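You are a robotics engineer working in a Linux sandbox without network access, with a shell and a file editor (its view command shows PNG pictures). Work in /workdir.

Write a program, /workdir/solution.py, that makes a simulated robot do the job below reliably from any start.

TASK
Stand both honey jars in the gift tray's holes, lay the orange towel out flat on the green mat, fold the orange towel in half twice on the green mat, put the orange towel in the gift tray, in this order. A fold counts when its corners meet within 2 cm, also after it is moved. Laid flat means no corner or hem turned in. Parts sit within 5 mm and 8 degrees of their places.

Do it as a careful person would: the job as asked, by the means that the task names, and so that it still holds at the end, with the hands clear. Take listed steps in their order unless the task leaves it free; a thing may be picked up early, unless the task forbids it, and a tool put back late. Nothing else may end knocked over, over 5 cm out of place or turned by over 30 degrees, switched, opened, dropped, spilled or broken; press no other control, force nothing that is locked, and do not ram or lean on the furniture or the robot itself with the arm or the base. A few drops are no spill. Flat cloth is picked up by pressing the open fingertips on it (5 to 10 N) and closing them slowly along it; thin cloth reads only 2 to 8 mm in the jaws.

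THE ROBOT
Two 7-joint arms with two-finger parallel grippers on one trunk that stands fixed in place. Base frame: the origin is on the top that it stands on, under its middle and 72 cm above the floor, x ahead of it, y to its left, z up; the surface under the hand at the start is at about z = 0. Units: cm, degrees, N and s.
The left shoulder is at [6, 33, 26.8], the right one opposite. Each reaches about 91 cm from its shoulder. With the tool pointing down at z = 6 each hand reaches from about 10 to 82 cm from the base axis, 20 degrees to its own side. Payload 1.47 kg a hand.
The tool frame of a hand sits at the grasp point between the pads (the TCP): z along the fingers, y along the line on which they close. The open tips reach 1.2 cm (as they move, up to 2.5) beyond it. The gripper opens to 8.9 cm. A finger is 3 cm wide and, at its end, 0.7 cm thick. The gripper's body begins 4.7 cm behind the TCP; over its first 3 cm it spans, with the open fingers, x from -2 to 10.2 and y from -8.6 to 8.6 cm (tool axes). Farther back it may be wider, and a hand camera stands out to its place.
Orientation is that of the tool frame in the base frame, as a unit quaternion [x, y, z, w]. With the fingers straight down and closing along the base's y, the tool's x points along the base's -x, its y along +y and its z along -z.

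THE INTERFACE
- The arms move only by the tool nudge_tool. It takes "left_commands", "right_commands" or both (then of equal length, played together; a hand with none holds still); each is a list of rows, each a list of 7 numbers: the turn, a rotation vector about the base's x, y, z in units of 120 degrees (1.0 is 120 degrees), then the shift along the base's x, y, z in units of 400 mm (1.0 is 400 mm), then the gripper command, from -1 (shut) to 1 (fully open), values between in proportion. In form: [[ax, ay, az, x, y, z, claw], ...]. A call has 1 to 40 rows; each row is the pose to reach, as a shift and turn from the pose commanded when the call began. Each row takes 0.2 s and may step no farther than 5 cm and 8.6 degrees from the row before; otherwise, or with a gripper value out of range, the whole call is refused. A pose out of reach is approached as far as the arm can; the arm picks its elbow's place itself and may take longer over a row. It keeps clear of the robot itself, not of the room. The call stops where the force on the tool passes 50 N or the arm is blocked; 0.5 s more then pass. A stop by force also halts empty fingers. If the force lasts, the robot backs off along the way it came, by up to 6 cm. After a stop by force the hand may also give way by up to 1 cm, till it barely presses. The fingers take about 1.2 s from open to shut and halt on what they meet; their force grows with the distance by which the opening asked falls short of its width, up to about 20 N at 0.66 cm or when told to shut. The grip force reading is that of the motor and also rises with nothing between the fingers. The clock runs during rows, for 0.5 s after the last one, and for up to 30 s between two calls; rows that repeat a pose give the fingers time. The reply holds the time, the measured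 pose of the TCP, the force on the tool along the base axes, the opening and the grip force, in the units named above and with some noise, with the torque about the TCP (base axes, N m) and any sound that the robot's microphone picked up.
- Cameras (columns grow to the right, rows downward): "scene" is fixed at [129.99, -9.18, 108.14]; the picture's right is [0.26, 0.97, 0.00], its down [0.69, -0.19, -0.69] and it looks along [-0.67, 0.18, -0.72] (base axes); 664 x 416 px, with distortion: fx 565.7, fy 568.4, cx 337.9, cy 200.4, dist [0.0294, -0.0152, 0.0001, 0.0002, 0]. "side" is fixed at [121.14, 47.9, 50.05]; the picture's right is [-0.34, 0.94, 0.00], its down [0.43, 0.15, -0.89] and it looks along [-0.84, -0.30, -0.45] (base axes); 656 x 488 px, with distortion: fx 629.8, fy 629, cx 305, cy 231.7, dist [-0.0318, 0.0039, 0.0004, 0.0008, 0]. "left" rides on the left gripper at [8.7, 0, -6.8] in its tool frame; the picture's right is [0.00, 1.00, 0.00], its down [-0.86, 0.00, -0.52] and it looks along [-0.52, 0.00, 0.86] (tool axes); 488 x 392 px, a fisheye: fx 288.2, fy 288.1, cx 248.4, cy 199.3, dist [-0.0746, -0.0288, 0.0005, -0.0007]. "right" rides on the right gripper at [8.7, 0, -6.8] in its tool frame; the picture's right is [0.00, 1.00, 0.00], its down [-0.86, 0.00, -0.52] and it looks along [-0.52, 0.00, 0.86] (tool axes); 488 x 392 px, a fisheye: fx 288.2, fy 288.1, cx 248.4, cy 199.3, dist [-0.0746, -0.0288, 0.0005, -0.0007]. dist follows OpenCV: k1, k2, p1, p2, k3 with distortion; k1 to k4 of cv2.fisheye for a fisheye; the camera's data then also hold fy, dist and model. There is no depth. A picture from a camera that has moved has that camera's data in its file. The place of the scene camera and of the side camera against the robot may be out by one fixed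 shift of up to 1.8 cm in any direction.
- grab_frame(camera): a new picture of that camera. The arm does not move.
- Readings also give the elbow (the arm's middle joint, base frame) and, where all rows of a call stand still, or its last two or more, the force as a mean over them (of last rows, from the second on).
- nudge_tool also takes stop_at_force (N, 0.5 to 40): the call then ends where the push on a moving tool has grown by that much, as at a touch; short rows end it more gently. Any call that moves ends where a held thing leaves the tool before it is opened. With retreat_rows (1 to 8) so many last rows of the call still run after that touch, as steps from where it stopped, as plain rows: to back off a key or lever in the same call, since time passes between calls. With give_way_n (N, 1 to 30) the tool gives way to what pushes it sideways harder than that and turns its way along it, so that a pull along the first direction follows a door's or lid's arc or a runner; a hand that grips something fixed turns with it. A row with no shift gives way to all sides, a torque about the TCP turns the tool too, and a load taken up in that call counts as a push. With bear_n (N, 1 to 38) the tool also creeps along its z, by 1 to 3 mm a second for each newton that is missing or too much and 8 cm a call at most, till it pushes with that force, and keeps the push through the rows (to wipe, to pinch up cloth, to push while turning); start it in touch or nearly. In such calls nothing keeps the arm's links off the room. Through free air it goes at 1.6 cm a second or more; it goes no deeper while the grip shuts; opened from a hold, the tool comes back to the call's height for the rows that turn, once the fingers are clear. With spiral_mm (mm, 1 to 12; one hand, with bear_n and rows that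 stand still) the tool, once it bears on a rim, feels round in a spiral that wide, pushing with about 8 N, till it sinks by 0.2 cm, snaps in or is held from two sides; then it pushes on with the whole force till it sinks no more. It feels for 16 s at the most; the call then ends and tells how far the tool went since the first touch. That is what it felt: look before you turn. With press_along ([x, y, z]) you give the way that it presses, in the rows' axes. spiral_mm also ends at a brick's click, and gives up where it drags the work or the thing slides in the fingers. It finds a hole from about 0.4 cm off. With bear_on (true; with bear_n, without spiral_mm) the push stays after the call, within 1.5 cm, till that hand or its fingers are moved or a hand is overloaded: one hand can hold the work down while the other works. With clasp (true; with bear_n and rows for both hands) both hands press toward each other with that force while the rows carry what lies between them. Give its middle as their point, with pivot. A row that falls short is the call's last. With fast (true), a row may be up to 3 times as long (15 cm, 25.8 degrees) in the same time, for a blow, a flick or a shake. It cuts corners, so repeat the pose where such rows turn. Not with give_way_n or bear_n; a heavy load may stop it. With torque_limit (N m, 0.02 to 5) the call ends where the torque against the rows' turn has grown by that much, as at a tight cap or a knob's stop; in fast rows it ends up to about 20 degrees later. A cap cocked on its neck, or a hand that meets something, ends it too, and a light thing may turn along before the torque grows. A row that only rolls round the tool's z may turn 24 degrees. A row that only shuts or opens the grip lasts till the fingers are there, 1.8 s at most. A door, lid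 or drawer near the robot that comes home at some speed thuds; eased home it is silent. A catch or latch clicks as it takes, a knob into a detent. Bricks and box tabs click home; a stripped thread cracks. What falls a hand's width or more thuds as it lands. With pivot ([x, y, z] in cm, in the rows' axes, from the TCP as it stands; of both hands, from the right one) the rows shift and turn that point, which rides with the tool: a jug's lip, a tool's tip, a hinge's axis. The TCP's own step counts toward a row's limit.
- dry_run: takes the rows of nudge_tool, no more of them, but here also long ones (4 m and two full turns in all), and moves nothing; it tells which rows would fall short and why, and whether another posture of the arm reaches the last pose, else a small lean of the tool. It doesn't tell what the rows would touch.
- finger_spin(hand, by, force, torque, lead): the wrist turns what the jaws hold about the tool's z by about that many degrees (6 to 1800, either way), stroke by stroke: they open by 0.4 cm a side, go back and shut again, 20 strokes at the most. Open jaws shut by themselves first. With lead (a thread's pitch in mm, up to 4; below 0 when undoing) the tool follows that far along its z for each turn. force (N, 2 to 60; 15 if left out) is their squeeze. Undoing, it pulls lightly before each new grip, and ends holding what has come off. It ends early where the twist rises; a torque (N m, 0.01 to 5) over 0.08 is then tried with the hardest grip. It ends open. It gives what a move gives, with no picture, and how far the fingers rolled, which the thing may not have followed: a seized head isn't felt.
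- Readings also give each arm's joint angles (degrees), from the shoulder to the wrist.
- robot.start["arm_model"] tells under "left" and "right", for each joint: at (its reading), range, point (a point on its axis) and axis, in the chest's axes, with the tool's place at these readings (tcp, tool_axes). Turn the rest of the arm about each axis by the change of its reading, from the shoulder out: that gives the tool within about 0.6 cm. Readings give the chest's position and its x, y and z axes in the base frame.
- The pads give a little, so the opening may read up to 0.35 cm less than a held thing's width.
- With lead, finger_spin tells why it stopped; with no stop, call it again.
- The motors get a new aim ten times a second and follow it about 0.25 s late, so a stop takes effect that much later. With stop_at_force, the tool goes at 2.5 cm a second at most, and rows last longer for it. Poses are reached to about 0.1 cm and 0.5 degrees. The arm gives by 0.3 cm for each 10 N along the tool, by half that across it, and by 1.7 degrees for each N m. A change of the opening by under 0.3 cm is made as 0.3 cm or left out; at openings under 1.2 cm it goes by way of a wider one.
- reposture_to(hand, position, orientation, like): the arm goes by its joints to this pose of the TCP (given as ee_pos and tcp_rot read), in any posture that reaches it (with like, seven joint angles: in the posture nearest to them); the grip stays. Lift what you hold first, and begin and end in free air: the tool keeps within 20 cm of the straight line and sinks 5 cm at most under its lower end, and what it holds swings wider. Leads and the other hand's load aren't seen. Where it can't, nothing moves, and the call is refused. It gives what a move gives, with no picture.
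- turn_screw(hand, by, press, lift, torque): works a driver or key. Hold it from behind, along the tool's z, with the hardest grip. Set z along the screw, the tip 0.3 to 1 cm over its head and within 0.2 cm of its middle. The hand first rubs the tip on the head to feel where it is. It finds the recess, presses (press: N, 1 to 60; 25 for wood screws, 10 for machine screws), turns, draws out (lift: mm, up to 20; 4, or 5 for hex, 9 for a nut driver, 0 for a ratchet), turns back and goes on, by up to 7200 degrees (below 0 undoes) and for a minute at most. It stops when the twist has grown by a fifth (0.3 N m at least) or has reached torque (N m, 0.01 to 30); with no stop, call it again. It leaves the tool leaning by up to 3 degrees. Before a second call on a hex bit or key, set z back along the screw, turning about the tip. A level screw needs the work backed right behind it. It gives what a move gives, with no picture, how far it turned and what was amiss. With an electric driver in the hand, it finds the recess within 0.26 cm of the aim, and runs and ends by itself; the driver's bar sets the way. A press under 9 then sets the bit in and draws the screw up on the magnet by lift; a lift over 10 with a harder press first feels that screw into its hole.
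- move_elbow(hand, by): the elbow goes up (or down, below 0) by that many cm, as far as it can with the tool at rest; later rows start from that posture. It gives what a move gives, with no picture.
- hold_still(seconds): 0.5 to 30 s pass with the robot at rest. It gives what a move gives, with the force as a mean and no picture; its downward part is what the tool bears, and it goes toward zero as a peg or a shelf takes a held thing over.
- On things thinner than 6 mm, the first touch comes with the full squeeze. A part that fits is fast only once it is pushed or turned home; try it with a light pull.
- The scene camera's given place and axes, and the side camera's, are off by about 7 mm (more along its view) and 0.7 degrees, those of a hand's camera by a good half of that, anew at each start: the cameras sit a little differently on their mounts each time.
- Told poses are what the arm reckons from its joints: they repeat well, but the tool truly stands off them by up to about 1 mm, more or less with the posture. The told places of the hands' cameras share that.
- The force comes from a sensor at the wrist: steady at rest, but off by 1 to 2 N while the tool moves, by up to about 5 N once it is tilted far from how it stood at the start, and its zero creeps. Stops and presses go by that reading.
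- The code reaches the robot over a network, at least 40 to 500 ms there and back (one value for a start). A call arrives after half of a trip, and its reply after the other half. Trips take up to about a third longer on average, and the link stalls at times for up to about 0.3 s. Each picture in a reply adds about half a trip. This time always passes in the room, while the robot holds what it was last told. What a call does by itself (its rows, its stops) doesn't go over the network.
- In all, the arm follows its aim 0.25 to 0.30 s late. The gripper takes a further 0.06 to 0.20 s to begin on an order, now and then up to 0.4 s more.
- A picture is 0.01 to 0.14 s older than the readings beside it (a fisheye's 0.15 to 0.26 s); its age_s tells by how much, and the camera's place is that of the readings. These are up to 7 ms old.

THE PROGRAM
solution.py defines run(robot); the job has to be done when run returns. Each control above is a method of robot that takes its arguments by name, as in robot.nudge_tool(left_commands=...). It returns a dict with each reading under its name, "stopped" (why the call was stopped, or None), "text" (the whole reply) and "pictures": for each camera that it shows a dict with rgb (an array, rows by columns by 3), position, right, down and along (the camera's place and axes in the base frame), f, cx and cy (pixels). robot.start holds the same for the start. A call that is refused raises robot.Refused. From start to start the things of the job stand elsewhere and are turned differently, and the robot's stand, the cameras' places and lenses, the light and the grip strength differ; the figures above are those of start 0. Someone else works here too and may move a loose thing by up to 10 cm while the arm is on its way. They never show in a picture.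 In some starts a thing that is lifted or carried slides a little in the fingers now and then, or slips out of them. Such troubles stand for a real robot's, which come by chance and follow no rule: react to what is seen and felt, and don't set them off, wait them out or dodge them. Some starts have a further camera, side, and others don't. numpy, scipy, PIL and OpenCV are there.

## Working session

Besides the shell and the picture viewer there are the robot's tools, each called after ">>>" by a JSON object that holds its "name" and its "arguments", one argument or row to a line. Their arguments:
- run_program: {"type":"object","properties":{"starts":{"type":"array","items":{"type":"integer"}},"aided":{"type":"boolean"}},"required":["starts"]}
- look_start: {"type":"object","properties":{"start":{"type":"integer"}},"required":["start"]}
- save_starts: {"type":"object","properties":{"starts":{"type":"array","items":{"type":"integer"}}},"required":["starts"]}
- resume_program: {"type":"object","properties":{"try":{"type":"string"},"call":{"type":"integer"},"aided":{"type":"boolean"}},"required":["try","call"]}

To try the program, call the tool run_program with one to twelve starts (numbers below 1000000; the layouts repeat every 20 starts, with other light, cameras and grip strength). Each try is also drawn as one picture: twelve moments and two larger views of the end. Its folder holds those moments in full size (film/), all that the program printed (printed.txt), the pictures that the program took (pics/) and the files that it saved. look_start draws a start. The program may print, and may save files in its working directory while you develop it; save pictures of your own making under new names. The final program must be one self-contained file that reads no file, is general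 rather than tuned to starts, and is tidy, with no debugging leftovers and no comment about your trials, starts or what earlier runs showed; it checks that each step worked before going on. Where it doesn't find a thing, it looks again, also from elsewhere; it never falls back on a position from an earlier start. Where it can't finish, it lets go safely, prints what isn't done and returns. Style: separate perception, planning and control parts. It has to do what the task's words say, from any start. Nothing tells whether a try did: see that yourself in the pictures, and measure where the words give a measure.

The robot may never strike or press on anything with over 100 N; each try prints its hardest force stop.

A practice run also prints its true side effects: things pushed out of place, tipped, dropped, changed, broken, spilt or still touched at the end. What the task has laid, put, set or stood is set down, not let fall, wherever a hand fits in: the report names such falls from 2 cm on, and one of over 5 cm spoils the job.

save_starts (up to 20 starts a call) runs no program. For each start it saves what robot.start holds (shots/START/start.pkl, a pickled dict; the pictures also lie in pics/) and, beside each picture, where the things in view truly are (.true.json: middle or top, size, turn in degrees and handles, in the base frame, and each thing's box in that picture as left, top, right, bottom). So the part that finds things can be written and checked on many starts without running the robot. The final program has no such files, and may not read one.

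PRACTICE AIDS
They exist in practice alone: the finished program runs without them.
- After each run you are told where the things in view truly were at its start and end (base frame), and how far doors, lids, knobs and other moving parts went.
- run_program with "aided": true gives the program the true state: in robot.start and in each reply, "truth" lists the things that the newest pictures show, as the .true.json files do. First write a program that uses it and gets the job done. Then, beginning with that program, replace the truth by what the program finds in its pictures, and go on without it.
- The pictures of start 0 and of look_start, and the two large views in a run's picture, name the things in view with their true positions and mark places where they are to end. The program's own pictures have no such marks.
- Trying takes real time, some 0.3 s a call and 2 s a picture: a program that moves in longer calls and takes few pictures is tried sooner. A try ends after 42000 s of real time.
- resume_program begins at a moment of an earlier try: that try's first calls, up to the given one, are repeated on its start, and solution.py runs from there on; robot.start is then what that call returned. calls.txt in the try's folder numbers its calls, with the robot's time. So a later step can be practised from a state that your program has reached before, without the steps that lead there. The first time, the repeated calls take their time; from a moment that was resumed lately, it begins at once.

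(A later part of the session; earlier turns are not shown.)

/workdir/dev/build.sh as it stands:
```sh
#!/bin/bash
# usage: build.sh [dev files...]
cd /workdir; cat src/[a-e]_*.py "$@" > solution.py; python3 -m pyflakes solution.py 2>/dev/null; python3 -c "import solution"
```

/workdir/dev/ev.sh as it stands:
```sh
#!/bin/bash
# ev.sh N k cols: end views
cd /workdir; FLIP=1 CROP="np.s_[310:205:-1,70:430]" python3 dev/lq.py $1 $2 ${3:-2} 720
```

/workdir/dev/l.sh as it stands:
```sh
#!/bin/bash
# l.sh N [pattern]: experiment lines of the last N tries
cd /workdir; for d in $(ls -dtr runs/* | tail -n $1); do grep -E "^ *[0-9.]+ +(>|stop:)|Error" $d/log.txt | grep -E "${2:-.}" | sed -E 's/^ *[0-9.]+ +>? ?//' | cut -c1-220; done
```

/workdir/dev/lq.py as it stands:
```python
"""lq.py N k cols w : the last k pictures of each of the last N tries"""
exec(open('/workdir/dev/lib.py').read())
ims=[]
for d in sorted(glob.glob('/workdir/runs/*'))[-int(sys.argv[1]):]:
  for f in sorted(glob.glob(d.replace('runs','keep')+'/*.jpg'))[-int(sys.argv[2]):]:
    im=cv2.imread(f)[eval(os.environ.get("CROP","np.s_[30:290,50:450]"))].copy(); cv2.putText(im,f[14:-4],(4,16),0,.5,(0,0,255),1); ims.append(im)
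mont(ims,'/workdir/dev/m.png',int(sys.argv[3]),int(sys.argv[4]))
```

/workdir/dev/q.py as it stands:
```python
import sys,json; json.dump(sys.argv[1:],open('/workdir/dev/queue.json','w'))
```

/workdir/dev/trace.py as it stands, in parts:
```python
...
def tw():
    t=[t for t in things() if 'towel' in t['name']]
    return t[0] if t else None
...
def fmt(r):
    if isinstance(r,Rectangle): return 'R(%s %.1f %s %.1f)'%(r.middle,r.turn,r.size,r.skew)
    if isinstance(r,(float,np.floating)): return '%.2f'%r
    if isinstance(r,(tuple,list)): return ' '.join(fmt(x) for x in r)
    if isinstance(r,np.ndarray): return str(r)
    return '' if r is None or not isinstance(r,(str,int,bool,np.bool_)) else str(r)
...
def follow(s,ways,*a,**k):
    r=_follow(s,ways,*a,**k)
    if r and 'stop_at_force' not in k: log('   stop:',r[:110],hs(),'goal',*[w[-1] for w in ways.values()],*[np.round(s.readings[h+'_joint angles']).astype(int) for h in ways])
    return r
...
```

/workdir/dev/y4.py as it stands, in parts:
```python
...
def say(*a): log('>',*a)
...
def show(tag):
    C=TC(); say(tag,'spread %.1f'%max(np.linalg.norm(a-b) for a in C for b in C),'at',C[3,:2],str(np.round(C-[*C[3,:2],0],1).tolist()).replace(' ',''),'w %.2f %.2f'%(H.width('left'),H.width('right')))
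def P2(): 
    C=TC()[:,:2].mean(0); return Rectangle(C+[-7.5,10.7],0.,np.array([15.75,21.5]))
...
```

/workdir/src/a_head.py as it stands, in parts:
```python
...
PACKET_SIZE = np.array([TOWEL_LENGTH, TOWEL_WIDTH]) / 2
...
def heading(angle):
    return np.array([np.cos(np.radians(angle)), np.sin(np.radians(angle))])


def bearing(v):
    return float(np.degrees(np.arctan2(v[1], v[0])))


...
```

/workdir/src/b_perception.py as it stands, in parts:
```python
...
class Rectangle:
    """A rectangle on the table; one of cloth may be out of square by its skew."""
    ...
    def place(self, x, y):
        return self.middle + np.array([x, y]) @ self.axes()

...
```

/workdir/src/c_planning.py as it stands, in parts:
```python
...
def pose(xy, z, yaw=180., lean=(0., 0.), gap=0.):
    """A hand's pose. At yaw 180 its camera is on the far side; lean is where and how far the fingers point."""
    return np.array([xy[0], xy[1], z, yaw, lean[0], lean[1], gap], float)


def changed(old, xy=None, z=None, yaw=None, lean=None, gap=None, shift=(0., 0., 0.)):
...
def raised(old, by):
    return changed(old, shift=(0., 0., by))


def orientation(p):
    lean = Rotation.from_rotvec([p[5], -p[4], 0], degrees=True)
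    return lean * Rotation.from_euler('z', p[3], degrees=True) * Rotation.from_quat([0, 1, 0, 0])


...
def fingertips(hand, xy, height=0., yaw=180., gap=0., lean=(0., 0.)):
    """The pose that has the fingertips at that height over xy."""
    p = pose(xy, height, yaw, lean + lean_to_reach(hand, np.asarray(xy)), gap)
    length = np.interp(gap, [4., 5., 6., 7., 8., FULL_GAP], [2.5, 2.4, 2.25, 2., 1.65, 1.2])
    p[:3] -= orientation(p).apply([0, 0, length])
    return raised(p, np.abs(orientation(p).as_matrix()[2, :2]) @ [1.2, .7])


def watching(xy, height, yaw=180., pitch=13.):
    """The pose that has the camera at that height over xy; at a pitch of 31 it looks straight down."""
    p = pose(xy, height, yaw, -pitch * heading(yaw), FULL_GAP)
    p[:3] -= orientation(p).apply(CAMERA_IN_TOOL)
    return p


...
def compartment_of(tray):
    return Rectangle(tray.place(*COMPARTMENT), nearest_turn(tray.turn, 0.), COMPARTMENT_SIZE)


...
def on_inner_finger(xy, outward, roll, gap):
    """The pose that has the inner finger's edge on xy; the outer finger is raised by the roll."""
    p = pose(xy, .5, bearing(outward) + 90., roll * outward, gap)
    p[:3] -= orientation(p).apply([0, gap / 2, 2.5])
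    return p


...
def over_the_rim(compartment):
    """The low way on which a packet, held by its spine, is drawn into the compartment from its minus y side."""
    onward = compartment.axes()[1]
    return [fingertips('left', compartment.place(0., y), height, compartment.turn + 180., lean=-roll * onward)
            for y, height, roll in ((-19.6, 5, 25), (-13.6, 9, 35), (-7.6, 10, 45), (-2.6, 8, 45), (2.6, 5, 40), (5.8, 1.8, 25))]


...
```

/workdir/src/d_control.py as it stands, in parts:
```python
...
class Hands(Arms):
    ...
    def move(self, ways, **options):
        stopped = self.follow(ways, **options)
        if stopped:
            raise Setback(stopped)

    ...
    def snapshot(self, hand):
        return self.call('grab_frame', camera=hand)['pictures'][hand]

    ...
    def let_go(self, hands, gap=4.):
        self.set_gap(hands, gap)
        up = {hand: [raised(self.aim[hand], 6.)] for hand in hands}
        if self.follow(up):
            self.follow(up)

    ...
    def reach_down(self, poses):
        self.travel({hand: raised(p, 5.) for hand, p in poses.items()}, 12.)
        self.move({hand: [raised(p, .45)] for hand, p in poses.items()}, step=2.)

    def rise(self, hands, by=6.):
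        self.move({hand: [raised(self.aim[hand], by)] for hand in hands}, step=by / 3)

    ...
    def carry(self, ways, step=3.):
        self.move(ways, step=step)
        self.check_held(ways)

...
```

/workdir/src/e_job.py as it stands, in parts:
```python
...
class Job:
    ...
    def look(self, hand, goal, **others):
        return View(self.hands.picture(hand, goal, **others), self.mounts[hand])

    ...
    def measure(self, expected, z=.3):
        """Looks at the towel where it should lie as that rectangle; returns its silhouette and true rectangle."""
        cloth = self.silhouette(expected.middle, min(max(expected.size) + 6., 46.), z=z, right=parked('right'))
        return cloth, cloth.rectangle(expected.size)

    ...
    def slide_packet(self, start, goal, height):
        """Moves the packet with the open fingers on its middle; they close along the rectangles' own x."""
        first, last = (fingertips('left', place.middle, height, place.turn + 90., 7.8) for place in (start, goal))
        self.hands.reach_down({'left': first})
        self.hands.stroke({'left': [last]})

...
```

>>> {"name": "resume_program", "arguments": {
  "try": "073_start69",
  "call": 179,
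  "aided": true
}}

```text
start 69: the program ran to its end; ended at 450 s after 8 calls; force stops 0; side effects: none; picture: runs/083_start69/film.png
truly, at the start (base frame, cm): little honey jar middle [31.9, 21.9, 3.8], turned 71.0 degrees; little honey jar middle [35.3, 31.6, 3.8], turned 54.0 degrees; orange towel middle [39.5, -17.0, 2.1], its own corners [[28.7, -26.2, 0.6], [30.3, -17.8, 0.1], [51.4, -11.7, 0.7], [35.2, -21.2, 5.6]], 20% lying open; green mat top [30.0, 15.5, 0.0], turned 90.0 degrees; gift tray top [37.5, 53.0, 0.5], turned 90.0 degrees; gift tray middle [34.0, 53.0, 1.8], turned 90.0 degrees
truly, at the end (base frame, cm): little honey jar middle [19.8, 60.0, 4.3], turned 158.0 degrees; little honey jar middle [19.8, 46.0, 4.3], turned 8.0 degrees; orange towel middle [41.2, 1.9, 0.3], its own corners [[48.5, -7.8, 0.1], [47.8, -8.7, 1.0], [49.0, -8.6, 0.9], [48.9, -8.3, 0.4]], 26% lying open; green mat top [30.0, 15.5, 0.0], turned 90.0 degrees; gift tray top [37.5, 53.0, 0.5], turned 90.0 degrees; gift tray middle [34.0, 53.0, 1.8], turned 90.0 degrees
```

```bash
cd /workdir && dev/l.sh 2; dev/ev.sh 2 1
```

```text
parted spread 1.2 at [48.9 -8.2] [[-0.4,0.4,0.1],[-1.0,-0.4,0.8],[0.1,-0.3,0.8],[0.0,0.0,0.4]] w 8.89 7.56
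up top 1.7 spread 1.3 at [48.9 -8.2] [[-0.4,0.4,0.1],[-1.0,-0.4,0.9],[0.1,-0.3,0.9],[0.0,0.0,0.4]] w 8.89 7.49
parted spread 1.4 at [48.9 -8.3] [[-0.4,0.5,0.1],[-1.0,-0.4,1.0],[0.1,-0.2,0.9],[0.0,0.0,0.4]] w 8.89 6.98
up top 1.8 spread 1.5 at [48.9 -8.3] [[-0.4,0.5,0.1],[-1.1,-0.4,1.0],[0.1,-0.3,0.9],[0.0,0.0,0.4]] w 8.89 6.98
```

View /workdir/dev/m.png

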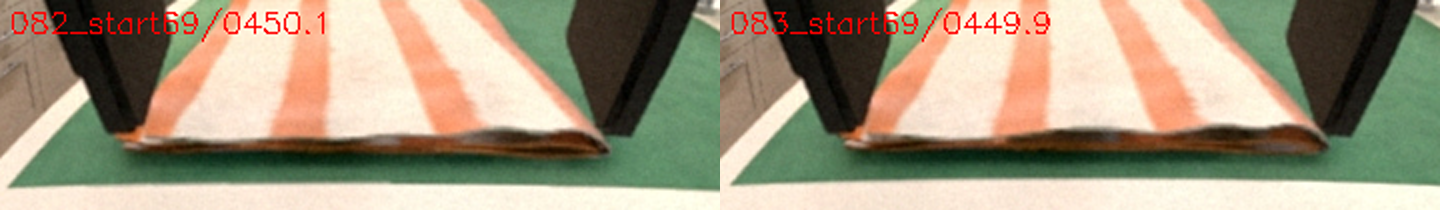

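```bash
cd /workdir; tail -3 runs/082_start69/calls.txt; cat >> dev/y4.py <<'EOF'
def ready():
    global CP,RD
    P=J.measure(P2(),.6)[1]; CP=compartment_of(J.tray); RD=Rectangle(CP.place(0.,-33.),CP.turn,PACKET_SIZE)
    J.slide_packet(replace(P,turn=P.turn+90.),RD,.3); show('turned')
def spine():
    global CP,RD
    CP=compartment_of(J.tray); RD=Rectangle(CP.place(0.,-33.),CP.turn,PACKET_SIZE)
    P=J.measure(RD,.6)[1]; say(fmt(P)); return P.place(0.,P.size[1]/2),heading(P.turn+90.)
def scoop2(way,force=4.,rise=.2):
    S,o=spine(); poses=[on_inner_finger(S-d*o,o,r,g) for d,r,g in way]; h='left'
    H.reach_down({h:poses[0]})
    for p in poses:
        H.follow({h:list(np.linspace(H.aim[h],p,3))},turn=4.,bear_n=force,press_along=[0,0,-1]); show('s'); H.snapshot(h)
    H.follow({h:[changed(raised(H.aim[h],rise),gap=0.)]*2}); H.rise([h],1.); show('shut'); H.snapshot(h)
def finish():
    H.carry({'left':over_the_rim(CP)},step=2.); show('in'); H.let_go(['left'],3.); show('free'); J.look('left',watching(CP.middle,29.))
EOF
dev/build.sh dev/trace.py dev/y4.py; python3 dev/q.py "restore('073_start69');H.rest(['left']);part(4.5,7.5,8.);ready();scoop2([(2.5,-6.,3.8),(2.5,-8.,2.2),(2.5,15.,1.7),(2.5,25.,1.)]);finish()"
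```

```text
185 447.3 s nudge_tool
186 450.1 s nudge_tool
187 450.2 s grab_frame
```

>>> {"name": "resume_program", "arguments": {
  "try": "073_start69",
  "call": 179,
  "aided": true
}}

```text
start 69: the program ran to its end; ended at 486 s after 28 calls; force stops 0; side effects: none; picture: runs/084_start69/film.png
truly, at the start (base frame, cm): little honey jar middle [31.9, 21.9, 3.8], turned 71.0 degrees; little honey jar middle [35.3, 31.6, 3.8], turned 54.0 degrees; orange towel middle [39.5, -17.0, 2.1], its own corners [[28.7, -26.2, 0.6], [30.3, -17.8, 0.1], [51.4, -11.7, 0.7], [35.2, -21.2, 5.6]], 20% lying open; green mat top [30.0, 15.5, 0.0], turned 90.0 degrees; gift tray top [37.5, 53.0, 0.5], turned 90.0 degrees; gift tray middle [34.0, 53.0, 1.8], turned 90.0 degrees
truly, at the end (base frame, cm): little honey jar middle [19.8, 60.0, 4.3], turned 158.0 degrees; little honey jar middle [19.8, 46.0, 4.3], turned 8.0 degrees; orange towel middle [35.3, 19.5, 0.3], its own corners [[26.7, 11.0, 0.1], [25.6, 11.8, 0.9], [26.0, 10.5, 1.0], [26.3, 10.5, 0.4]], 27% lying open; green mat top [30.0, 15.5, 0.0], turned 90.0 degrees; gift tray top [37.5, 53.0, 0.5], turned 90.0 degrees; gift tray middle [34.0, 53.0, 1.8], turned 90.0 degrees
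```

```bash
cd /workdir && dev/l.sh 1; grep -n grab runs/084_start69/calls.txt | tail -8; CROP="np.s_[60:330,70:430]" python3 dev/lq.py 1 6 3 500
```

```text
parted spread 1.5 at [48.9 -8.3] [[-0.4,0.5,0.1],[-1.2,-0.5,0.8],[0.1,-0.2,0.9],[0.0,0.0,0.4]] w 8.89 7.52
up top 1.9 spread 1.5 at [48.9 -8.3] [[-0.5,0.5,0.1],[-1.3,-0.5,0.9],[0.0,-0.2,0.9],[0.0,0.0,0.4]] w 8.89 7.49
turned spread 1.5 at [26.3 10.4] [[0.3,0.5,0.1],[-0.7,1.2,0.9],[-0.3,-0.1,1.0],[0.0,0.0,0.4]] w 7.81 8.89
R([35.4 19.4] 6.7 [22.  16.1] -0.8)
s spread 1.5 at [26.3 10.4] [[0.3,0.5,0.1],[-0.7,1.2,0.9],[-0.3,-0.1,1.0],[0.0,0.0,0.4]] w 3.89 8.89
s spread 1.5 at [26.3 10.4] [[0.3,0.5,0.1],[-0.7,1.2,0.9],[-0.3,-0.1,1.0],[0.0,0.0,0.4]] w 2.20 8.89
s spread 1.5 at [26.3 10.4] [[0.3,0.5,0.1],[-0.7,1.2,0.9],[-0.3,-0.1,1.0],[0.0,0.0,0.4]] w 1.69 8.89
s spread 1.6 at [26.3 10.5] [[0.4,0.5,0.1],[-0.7,1.3,0.9],[-0.3,0.0,1.0],[0.0,0.0,0.4]] w 0.72 8.89
shut spread 1.6 at [26.3 10.5] [[0.4,0.5,0.1],[-0.7,1.3,0.9],[-0.3,0.0,1.0],[0.0,0.0,0.4]] w 0.00 8.89
!! the fingers are empty
179:179 432.7 s grab_frame
187:187 451.6 s grab_frame
193:193 467.5 s grab_frame
197:197 472.3 s grab_frame
199:199 473.6 s grab_frame
201:201 475.7 s grab_frame
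203:203 477.4 s grab_frame
206:206 480.0 s grab_frame
```

View /workdir/dev/m.png

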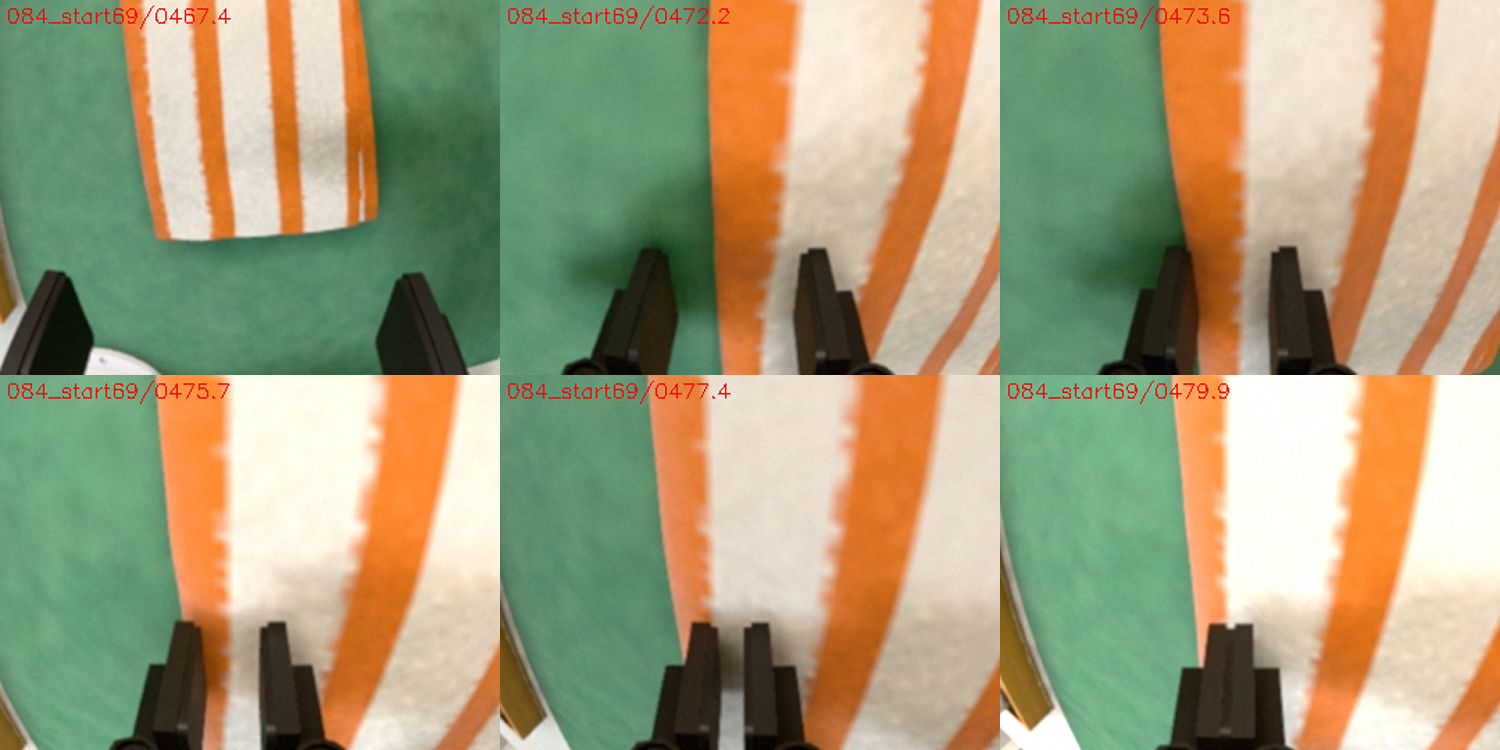

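```bash
cd /workdir; cat >> dev/y4.py <<'EOF'
def under(xy,o,roll,gap,z=.15):
    p=pose(xy,z,bearing(o)+90.,-roll*o,gap)
    p[:3]-=orientation(p).apply([0,-gap/2-.7,np.interp(gap,[4.,5.,6.,7.,8.],[2.5,2.4,2.25,2.,1.65])]); return p
def arch(S,o,g1=4.,force=5.,inset=1.3,g0=7.8):
    h='left'; H.reach_down({h:fingertips(h,S-inset*o,.5,bearing(o)+180.,g0)})
    H.follow({h:[changed(H.aim[h],gap=g) for g in np.linspace(g0,g1,7)]},bear_n=force); show('arched')
    H.rise([h]); show('up top %.1f'%tw()['top_z']); H.snapshot(h)
def clamp(S,o,roll=42.,gap=5.,depth=2.5):
    h='left'; H.reach_down({h:under(S+1.5*o,o,roll,gap)}); H.snapshot(h)
    say(H.follow({h:[under(S+1.5*o,o,roll,gap),under(S-depth*o,o,roll,gap)]},step=.8,stop_at_force=5.)); H.snapshot(h)
    H.move({h:[under(S-depth*o,o,roll,g,.15+(gap-g)*.15) for g in np.linspace(gap,0.,8)]}); show('shut'); H.snapshot(h)
EOF
dev/build.sh dev/trace.py dev/y4.py; python3 dev/q.py "restore('073_start69');S,o=spine();arch(S,o);clamp(S,o);finish()"
```

```text
(no output)
```

>>> {"name": "resume_program", "arguments": {
  "try": "084_start69",
  "call": 193,
  "aided": true
}}

```text
start 69: the program ran to its end; ended at 483 s after 7 calls; force stops 0; side effects: none; picture: runs/085_start69/film.png
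truly, at the start (base frame, cm): little honey jar middle [31.9, 21.9, 3.8], turned 71.0 degrees; little honey jar middle [35.3, 31.6, 3.8], turned 54.0 degrees; orange towel middle [39.5, -17.0, 2.1], its own corners [[28.7, -26.2, 0.6], [30.3, -17.8, 0.1], [51.4, -11.7, 0.7], [35.2, -21.2, 5.6]], 20% lying open; green mat top [30.0, 15.5, 0.0], turned 90.0 degrees; gift tray top [37.5, 53.0, 0.5], turned 90.0 degrees; gift tray middle [34.0, 53.0, 1.8], turned 90.0 degrees
truly, at the end (base frame, cm): little honey jar middle [19.8, 60.0, 4.3], turned 158.0 degrees; little honey jar middle [19.8, 46.0, 4.3], turned 8.0 degrees; orange towel middle [35.4, 19.5, 0.5], its own corners [[26.6, 11.6, 0.1], [25.6, 12.5, 0.9], [25.9, 11.1, 1.0], [26.2, 11.2, 0.4]], 25% lying open; green mat top [30.0, 15.5, 0.0], turned 90.0 degrees; gift tray top [37.5, 53.0, 0.5], turned 90.0 degrees; gift tray middle [34.0, 53.0, 1.8], turned 90.0 degrees
```

```bash
cd /workdir; dev/l.sh 1; CROP="np.s_[40:340,50:450]" python3 dev/lq.py 1 5 3 480
```

```text
R([35.4 19.5] 6.6 [22.  16.1] -0.7)
arched spread 1.6 at [26.2 11.2] [[0.4,0.5,0.1],[-0.6,1.4,0.9],[-0.3,0.0,0.9],[0.0,0.0,0.4]] w 3.82 8.89
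stop: stopped in row 3 (left hand): the held thing left the tool; the commanded pose is now the measured one l[34.7,26.2,7.7] w4.03 r[31.0,-51.2,28.0] w8.89 goal [ 34.9  26.2   8.9 277.1   0.6  -0.2   4. ] [-57 -58  76 1
!! stopped in row 3 (left hand): the held thing left the tool; the commanded pose is now the measured one
```

View /workdir/dev/m.png

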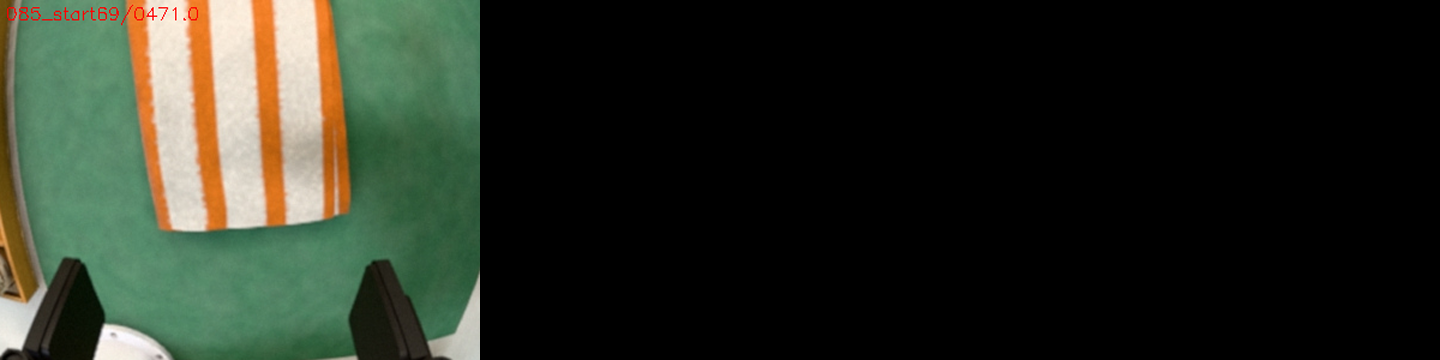

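```bash
cd /workdir && sed -i "s/    H.rise(\[h\]); show('up top %.1f'%tw()\['top_z'\]); H.snapshot(h)/    H.follow({h:[raised(H.aim[h],.4)]+[changed(raised(H.aim[h],z),gap=g1+1.) for z in (.6,.8,1.,6.)]},step=2.); show('up top %.1f'%tw()['top_z']); H.snapshot(h)/" dev/y4.py; dev/build.sh dev/trace.py dev/y4.py; python3 dev/q.py "restore('073_start69');S,o=spine();arch(S,o);clamp(S,o);finish()"
```

```text
(no output)
```

>>> {"name": "resume_program", "arguments": {
  "try": "084_start69",
  "call": 193,
  "aided": true
}}

```text
start 69: the program ran to its end; ended at 507 s after 21 calls; force stops 0; side effects: none; picture: runs/086_start69/film.png
truly, at the start (base frame, cm): little honey jar middle [31.9, 21.9, 3.8], turned 71.0 degrees; little honey jar middle [35.3, 31.6, 3.8], turned 54.0 degrees; orange towel middle [39.5, -17.0, 2.1], its own corners [[28.7, -26.2, 0.6], [30.3, -17.8, 0.1], [51.4, -11.7, 0.7], [35.2, -21.2, 5.6]], 20% lying open; green mat top [30.0, 15.5, 0.0], turned 90.0 degrees; gift tray top [37.5, 53.0, 0.5], turned 90.0 degrees; gift tray middle [34.0, 53.0, 1.8], turned 90.0 degrees
truly, at the end (base frame, cm): little honey jar middle [19.8, 60.0, 4.3], turned 158.0 degrees; little honey jar middle [19.8, 46.0, 4.3], turned 8.0 degrees; orange towel middle [37.2, 53.7, 1.4], its own corners [[28.9, 45.5, 0.6], [27.4, 48.2, 1.4], [27.8, 46.8, 1.5], [28.1, 45.9, 0.9]], 22% lying open; green mat top [30.0, 15.5, 0.0], turned 90.0 degrees; gift tray top [37.5, 53.0, 0.5], turned 90.0 degrees; gift tray middle [34.0, 53.0, 1.8], turned 90.0 degrees
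```

```bash
cd /workdir; dev/l.sh 1; CROP="np.s_[40:340,50:450]" python3 dev/lq.py 1 5 3 440
```

```text
R([35.4 19.5] 6.6 [22.  16.2] -0.7)
arched spread 1.6 at [26.1 11. ] [[0.4,0.5,0.1],[-0.6,1.4,0.9],[-0.3,0.0,0.9],[0.0,0.0,0.4]] w 3.85 8.89
up top 2.1 spread 1.6 at [26.2 10.8] [[0.4,0.4,0.1],[-0.7,1.3,0.9],[-0.3,-0.1,1.0],[0.0,0.0,0.4]] w 4.97 8.89
None
shut spread 2.1 at [26.2 11. ] [[0.4,0.5,0.1],[-0.5,1.9,1.0],[-0.1,0.4,1.1],[0.0,0.0,0.3]] w 0.47 8.89
in spread 3.3 at [28.1 45.9] [[0.8,-0.4,0.6],[-0.7,2.4,1.4],[-0.3,0.9,1.6],[0.0,0.0,0.9]] w 0.40 8.89
free spread 3.2 at [28.1 45.9] [[0.8,-0.4,0.6],[-0.7,2.3,1.4],[-0.3,0.9,1.5],[0.0,0.0,0.9]] w 2.99 8.89
```

View /workdir/dev/m.png

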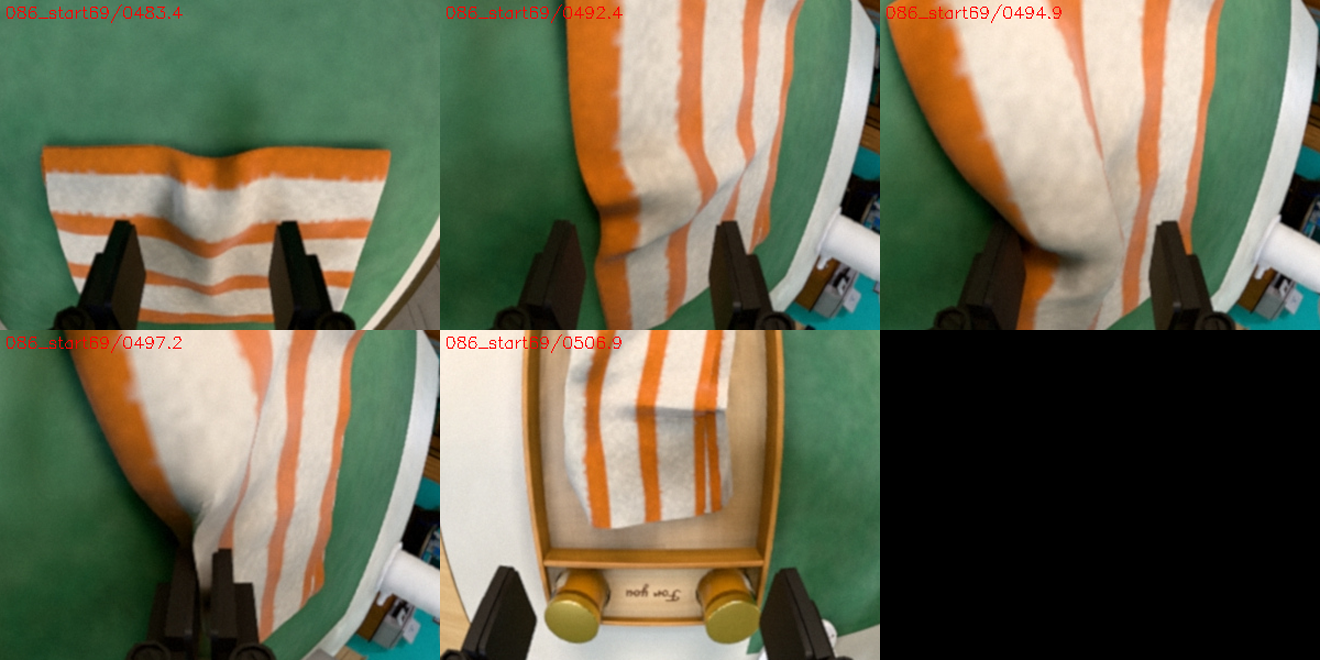

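```bash
cd /workdir; cat >> dev/y4.py <<'EOF'
def clamp2(S,o,way,gap=4.):
    h='left'; P=[under(S-d*o,o,r,gap,z) for d,z,r in way]; H.reach_down({h:P[0]}); H.move({h:[P[0]]})
    for p in P[1:]: H.move({h:[p]},step=.8,turn=4.); H.snapshot(h); say(H.readings['left_wrist_force'])
    d,z,r=way[-1]
    H.move({h:[under(S-d*o,o,r,g,z) for g in np.linspace(gap,0.,8)]}); show('shut'); H.snapshot(h)
EOF
dev/build.sh dev/trace.py dev/y4.py; python3 dev/q.py "restore('073_start69');S,o=spine();arch(S,o,2.5);clamp2(S,o,[(-1.5,.15,46),(.7,.15,46),(2.2,2.8,52),(4.5,.7,48)]);finish()"
```

```text
(no output)
```

>>> {"name": "resume_program", "arguments": {
  "try": "084_start69",
  "call": 193,
  "aided": true
}}

```text
start 69: the program ran to its end; ended at 511 s after 25 calls; force stops 0; side effects: none; picture: runs/087_start69/film.png
truly, at the start (base frame, cm): little honey jar middle [31.9, 21.9, 3.8], turned 71.0 degrees; little honey jar middle [35.3, 31.6, 3.8], turned 54.0 degrees; orange towel middle [39.5, -17.0, 2.1], its own corners [[28.7, -26.2, 0.6], [30.3, -17.8, 0.1], [51.4, -11.7, 0.7], [35.2, -21.2, 5.6]], 20% lying open; green mat top [30.0, 15.5, 0.0], turned 90.0 degrees; gift tray top [37.5, 53.0, 0.5], turned 90.0 degrees; gift tray middle [34.0, 53.0, 1.8], turned 90.0 degrees
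truly, at the end (base frame, cm): little honey jar middle [19.8, 60.0, 4.3], turned 158.0 degrees; little honey jar middle [19.8, 46.0, 4.3], turned 8.0 degrees; orange towel middle [39.1, 51.4, 1.5], its own corners [[35.4, 42.7, 3.3], [33.5, 43.4, 1.7], [34.1, 42.7, 3.7], [34.3, 42.7, 3.5]], 22% lying open; green mat top [30.0, 15.5, 0.0], turned 90.0 degrees; gift tray top [37.5, 53.0, 0.5], turned 90.0 degrees; gift tray middle [34.0, 53.0, 1.8], turned 90.0 degrees
```

```bash
cd /workdir; dev/l.sh 1; CROP="np.s_[40:340,50:450]" python3 dev/lq.py 1 6 3 440
```

```text
R([35.4 19.5] 6.6 [22.  16.2] -0.7)
arched spread 1.6 at [26.2 11.4] [[0.4,0.4,0.1],[-0.6,1.4,0.9],[-0.3,0.0,0.9],[0.0,0.0,0.4]] w 2.16 8.89
up top 3.1 spread 1.6 at [26.2 11.1] [[0.4,0.5,0.1],[-0.6,1.4,0.9],[-0.3,0.0,1.0],[0.0,0.0,0.4]] w 3.49 8.89
[1.3, 0.6, -0.6]
[1.3, 0.4, -0.9]
[1.6, 0.4, -0.1]
shut spread 1.6 at [26.4  8.3] [[0.5,0.4,0.1],[-0.4,1.3,1.0],[-0.2,-0.1,1.0],[0.0,0.0,0.4]] w 0.25 8.89
in spread 2.7 at [34.3 42.7] [[1.1,0.0,3.3],[-0.8,0.8,1.6],[-0.1,0.0,3.7],[0.0,0.0,3.5]] w 0.25 8.89
free spread 2.6 at [34.3 42.7] [[1.1,0.0,3.3],[-0.8,0.7,1.7],[-0.2,0.0,3.7],[0.0,0.0,3.5]] w 3.02 8.89
```

View /workdir/dev/m.png

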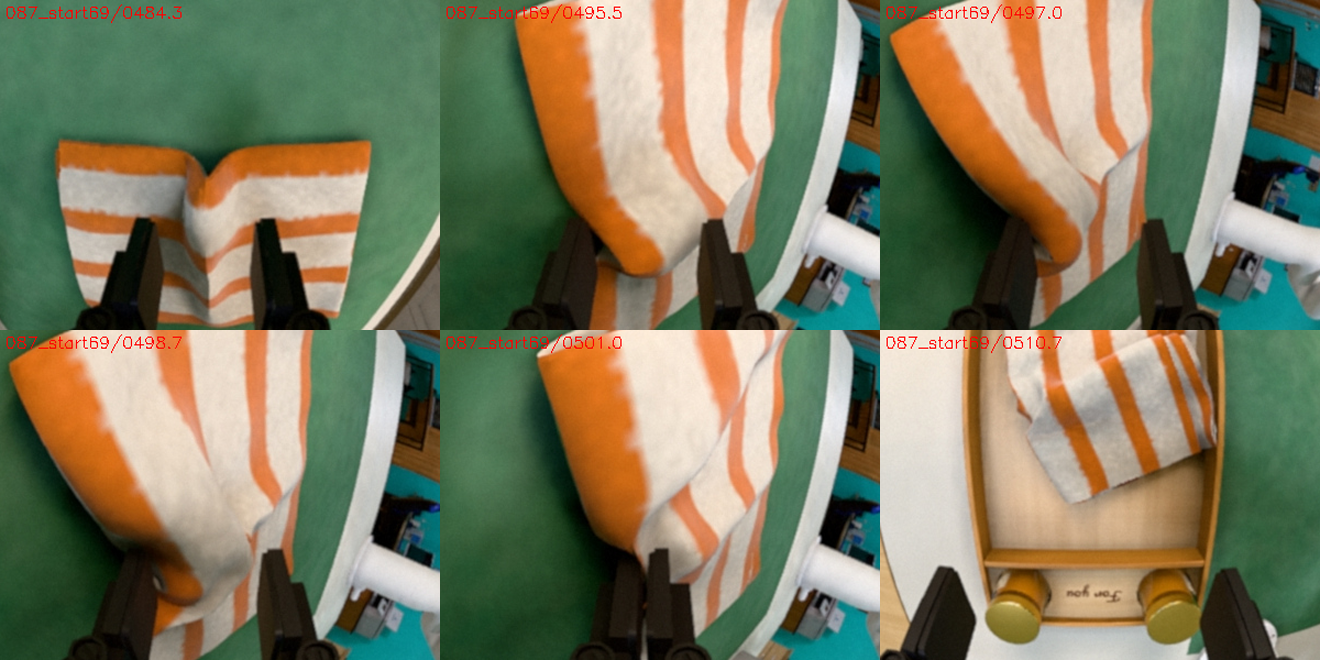

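```bash
cd /workdir; cat >> dev/y4.py <<'EOF'
def ridgepack(end=-1,inset=5.,side=1.2,g0=7.8,g1=2.5,force=5.,rise=.4,way=((18,17,20),(18,9,35),(6,8,35),(-1,2,15),(-2,.8,0)),pics=1):
    global CP
    h='left'; CP=compartment_of(J.tray); P=J.measure(Rectangle(CP.place(0.,-33.),CP.turn,PACKET_SIZE),.6)[1]
    H.reach_down({h:fingertips(h,P.place(end*(P.size[0]/2-inset),side),.5,P.turn+270.,g0)})
    H.follow({h:[changed(H.aim[h],gap=g) for g in np.linspace(g0,g1,9)]},bear_n=force); show('arched')
    H.follow({h:[changed(raised(H.aim[h],rise),gap=0.)]*2}); show('shut')
    H.move({h:[changed(H.aim[h],shift=(-end*7.,0,16.))]*3},step=2.5); show('hang')
    if pics: H.snapshot(h)
    H.move({h:[fingertips(h,CP.place(-end*x,side),z+.5,CP.turn+270.,0.,lean=(-end*r,0.)) for x,z,r in way]},step=2.5); show('laid')
    if pics: H.snapshot(h)
    p=H.aim[h]; H.follow({h:[p]*3+[changed(p,gap=g,shift=(end*g/2,0,0)) for g in np.linspace(1.,g0+.3,10)]},bear_n=force,press_along=[0,0,-1]); show('parted')
    H.rise([h]); show('free top %.1f'%tw()['top_z']); J.look('left',watching(CP.middle,29.))
EOF
dev/build.sh dev/trace.py dev/y4.py; python3 dev/q.py "restore('073_start69');ridgepack()" "restore('073_start69');ridgepack(1,way=((12,17,20),(12,13,30),(6,8,30),(-1,2,15),(-2,.8,0)))"
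```

```text
(no output)
```

>>> {"name": "resume_program", "arguments": {
  "try": "084_start69",
  "call": 193,
  "aided": true
}}

```text
start 69: the program ran to its end; ended at 504 s after 15 calls; force stops 0; side effects: none; picture: runs/088_start69/film.png
truly, at the start (base frame, cm): little honey jar middle [31.9, 21.9, 3.8], turned 71.0 degrees; little honey jar middle [35.3, 31.6, 3.8], turned 54.0 degrees; orange towel middle [39.5, -17.0, 2.1], its own corners [[28.7, -26.2, 0.6], [30.3, -17.8, 0.1], [51.4, -11.7, 0.7], [35.2, -21.2, 5.6]], 20% lying open; green mat top [30.0, 15.5, 0.0], turned 90.0 degrees; gift tray top [37.5, 53.0, 0.5], turned 90.0 degrees; gift tray middle [34.0, 53.0, 1.8], turned 90.0 degrees
truly, at the end (base frame, cm): little honey jar middle [19.8, 60.0, 4.3], turned 158.0 degrees; little honey jar middle [19.8, 46.0, 4.3], turned 8.0 degrees; orange towel middle [40.3, 53.0, 1.2], its own corners [[36.6, 45.5, 0.6], [32.8, 48.3, 0.6], [33.3, 45.3, 0.6], [34.0, 46.7, 0.6]], 23% lying open; green mat top [30.0, 15.5, 0.0], turned 90.0 degrees; gift tray top [37.5, 53.0, 0.5], turned 90.0 degrees; gift tray middle [34.0, 53.0, 1.8], turned 90.0 degrees
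```

>>> {"name": "resume_program", "arguments": {
  "try": "084_start69",
  "call": 193,
  "aided": true
}}

```text
start 69: the program ran to its end; ended at 502 s after 15 calls; force stops 0; side effects: none; picture: runs/089_start69/film.png
truly, at the start (base frame, cm): little honey jar middle [31.9, 21.9, 3.8], turned 71.0 degrees; little honey jar middle [35.3, 31.6, 3.8], turned 54.0 degrees; orange towel middle [39.5, -17.0, 2.1], its own corners [[28.7, -26.2, 0.6], [30.3, -17.8, 0.1], [51.4, -11.7, 0.7], [35.2, -21.2, 5.6]], 20% lying open; green mat top [30.0, 15.5, 0.0], turned 90.0 degrees; gift tray top [37.5, 53.0, 0.5], turned 90.0 degrees; gift tray middle [34.0, 53.0, 1.8], turned 90.0 degrees
truly, at the end (base frame, cm): little honey jar middle [19.8, 60.0, 4.3], turned 158.0 degrees; little honey jar middle [19.8, 46.0, 4.3], turned 8.0 degrees; orange towel middle [34.8, 53.1, 1.4], its own corners [[26.1, 46.9, 0.6], [25.6, 46.4, 1.1], [25.6, 45.6, 1.0], [25.8, 46.1, 0.9]], 21% lying open; green mat top [30.0, 15.5, 0.0], turned 90.0 degrees; gift tray top [37.5, 53.0, 0.5], turned 90.0 degrees; gift tray middle [34.0, 53.0, 1.8], turned 90.0 degrees
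```

```bash
cd /workdir; dev/l.sh 2; CROP="np.s_[0:340,30:470]" python3 dev/lq.py 2 3 3 440
```

```text
arched spread 1.5 at [26.5 11.1] [[0.5,0.3,0.1],[-0.5,1.4,0.3],[-0.3,-0.1,0.4],[0.0,0.0,0.4]] w 2.30 8.89
shut spread 1.3 at [26.9 11.3] [[0.3,0.3,0.1],[-0.4,1.2,0.2],[-0.5,-0.1,0.5],[0.0,0.0,0.2]] w 1.22 8.89
hang spread 2.4 at [34.4 12.2] [[0.8,-0.1,13.8],[-0.9,1.3,14.7],[-0.8,-0.3,14.7],[0.0,0.0,14.1]] w 1.22 8.89
laid spread 4.8 at [34.  46.7] [[2.6,-1.2,0.6],[-1.2,1.7,0.6],[-1.4,-0.9,0.6],[0.0,0.0,0.6]] w 1.19 8.89
parted spread 4.7 at [34.  46.7] [[2.6,-1.2,0.6],[-1.2,1.6,0.6],[-0.8,-1.3,0.6],[0.0,0.0,0.6]] w 8.14 8.89
free top 3.7 spread 4.7 at [34.  46.7] [[2.6,-1.2,0.6],[-1.2,1.6,0.6],[-0.7,-1.4,0.6],[0.0,0.0,0.6]] w 8.14 8.89
arched spread 1.5 at [27.7 11.2] [[0.4,0.5,0.1],[-0.5,1.3,1.0],[-0.2,-0.1,1.0],[0.0,0.0,0.4]] w 2.45 8.89
shut spread 1.5 at [28.2 11.1] [[0.4,0.4,0.1],[-0.5,1.2,1.0],[-0.2,-0.1,1.0],[0.0,0.0,0.4]] w 0.79 8.89
hang spread 2.6 at [36.7 14. ] [[0.8,0.7,2.2],[-1.6,0.0,2.9],[-1.2,-0.8,2.6],[0.0,0.0,2.4]] w 0.76 8.89
laid spread 1.5 at [25.7 46.2] [[0.3,0.8,0.6],[-0.2,0.2,1.1],[-0.2,-0.5,1.1],[0.0,0.0,0.9]] w 0.50 8.89
parted spread 1.5 at [25.8 46.1] [[0.3,0.8,0.6],[-0.2,0.3,1.1],[-0.2,-0.5,1.1],[0.0,0.0,0.9]] w 8.03 8.89
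free top 4.8 spread 1.4 at [25.8 46.1] [[0.3,0.8,0.6],[-0.2,0.3,1.1],[-0.2,-0.5,1.0],[0.0,0.0,0.9]] w 8.03 8.89
```

View /workdir/dev/m.png

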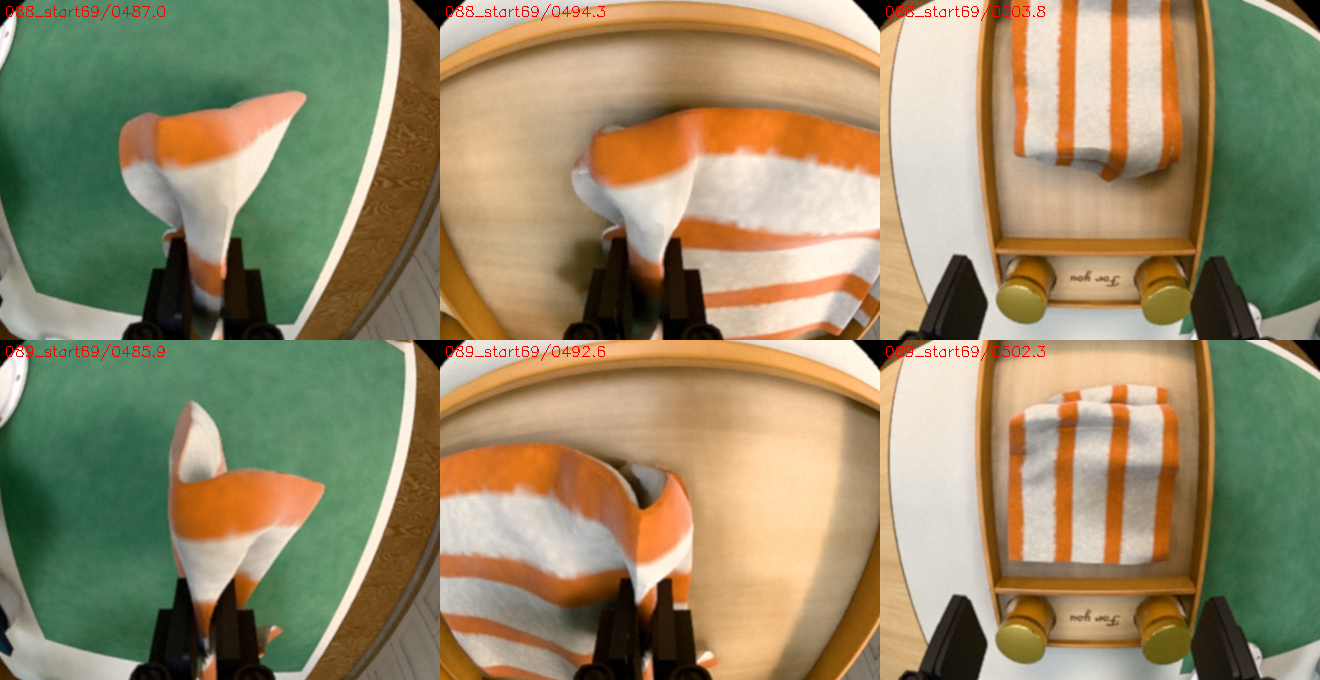

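```bash
cd /workdir; cat >> dev/y4.py <<'EOF'
def rp(inset=6.,side=1.,g0=7.8,g1=2.2,force=5.,rise=.1,way=((11.5,19,20),(11.5,12,30),(5,7,25),(-2.5,4,0),(-3,2.8,-15),(-.5,.8,0)),pics=1,P=None):
    global CP
    h='left'; CP=compartment_of(J.tray); P=P or J.measure(P2(),.6)[1]
    H.reach_down({h:fingertips(h,P.place(-side,P.size[1]/2-inset),.5,P.turn+180.,g0)})
    H.follow({h:[changed(H.aim[h],gap=g) for g in np.linspace(g0,g1,9)]},bear_n=force)
    H.follow({h:[changed(raised(H.aim[h],rise),gap=0.)]*2}); show('shut')
    W=[fingertips(h,CP.place(-x,side),z+.5,CP.turn+90.,0.,lean=(-r,0.)) for x,z,r in way]
    H.move({h:[changed(H.aim[h],shift=(0,-7.,16.))]+[W[0]]*3},step=2.5); show('hang')
    H.move({h:W[1:-1]},step=2.)
    if pics: H.snapshot(h)
    H.move({h:W[-1:]},step=1.); show('laid')
    if pics: H.snapshot(h)
    p=H.aim[h]; H.follow({h:[p]*3+[changed(p,gap=g,shift=(g/2,0,0)) for g in np.linspace(1.,g0+.3,10)]},bear_n=force+2,press_along=[0,0,-1])
    H.rise([h]); show('free top %.1f'%tw()['top_z']); J.look('left',watching(CP.middle,29.))
EOF
dev/build.sh dev/trace.py dev/y4.py; python3 dev/q.py "restore('073_start69');rp()" "restore('073_start69');rp(6.,g0=6.8,g1=1.8,force=7.)"
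```

```text
(no output)
```

>>> {"name": "resume_program", "arguments": {
  "try": "084_start69",
  "call": 187,
  "aided": true
}}

```text
start 69: the program ran to its end; ended at 488 s after 16 calls; force stops 0; side effects: none; picture: runs/090_start69/film.png
truly, at the start (base frame, cm): little honey jar middle [31.9, 21.9, 3.8], turned 71.0 degrees; little honey jar middle [35.3, 31.6, 3.8], turned 54.0 degrees; orange towel middle [39.5, -17.0, 2.1], its own corners [[28.7, -26.2, 0.6], [30.3, -17.8, 0.1], [51.4, -11.7, 0.7], [35.2, -21.2, 5.6]], 20% lying open; green mat top [30.0, 15.5, 0.0], turned 90.0 degrees; gift tray top [37.5, 53.0, 0.5], turned 90.0 degrees; gift tray middle [34.0, 53.0, 1.8], turned 90.0 degrees
truly, at the end (base frame, cm): little honey jar middle [19.8, 60.0, 4.3], turned 158.0 degrees; little honey jar middle [19.8, 46.0, 4.3], turned 8.0 degrees; orange towel middle [35.2, 53.2, 1.6], its own corners [[29.3, 47.1, 0.6], [26.2, 46.9, 1.7], [26.7, 45.7, 1.6], [26.5, 45.9, 0.6]], 20% lying open; green mat top [30.0, 15.5, 0.0], turned 90.0 degrees; gift tray top [37.5, 53.0, 0.5], turned 90.0 degrees; gift tray middle [34.0, 53.0, 1.8], turned 90.0 degrees
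```

>>> {"name": "resume_program", "arguments": {
  "try": "084_start69",
  "call": 187,
  "aided": true
}}

```text
start 69: the program ran to its end; ended at 486 s after 16 calls; force stops 0; side effects: none; picture: runs/091_start69/film.png
truly, at the start (base frame, cm): little honey jar middle [31.9, 21.9, 3.8], turned 71.0 degrees; little honey jar middle [35.3, 31.6, 3.8], turned 54.0 degrees; orange towel middle [39.5, -17.0, 2.1], its own corners [[28.7, -26.2, 0.6], [30.3, -17.8, 0.1], [51.4, -11.7, 0.7], [35.2, -21.2, 5.6]], 20% lying open; green mat top [30.0, 15.5, 0.0], turned 90.0 degrees; gift tray top [37.5, 53.0, 0.5], turned 90.0 degrees; gift tray middle [34.0, 53.0, 1.8], turned 90.0 degrees
truly, at the end (base frame, cm): little honey jar middle [19.8, 60.0, 4.3], turned 158.0 degrees; little honey jar middle [19.8, 46.0, 4.3], turned 8.0 degrees; orange towel middle [36.2, 53.4, 1.4], its own corners [[28.0, 47.8, 0.6], [26.9, 48.4, 3.1], [27.3, 46.3, 3.2], [26.7, 47.0, 2.1]], 22% lying open; green mat top [30.0, 15.5, 0.0], turned 90.0 degrees; gift tray top [37.5, 53.0, 0.5], turned 90.0 degrees; gift tray middle [34.0, 53.0, 1.8], turned 90.0 degrees
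```

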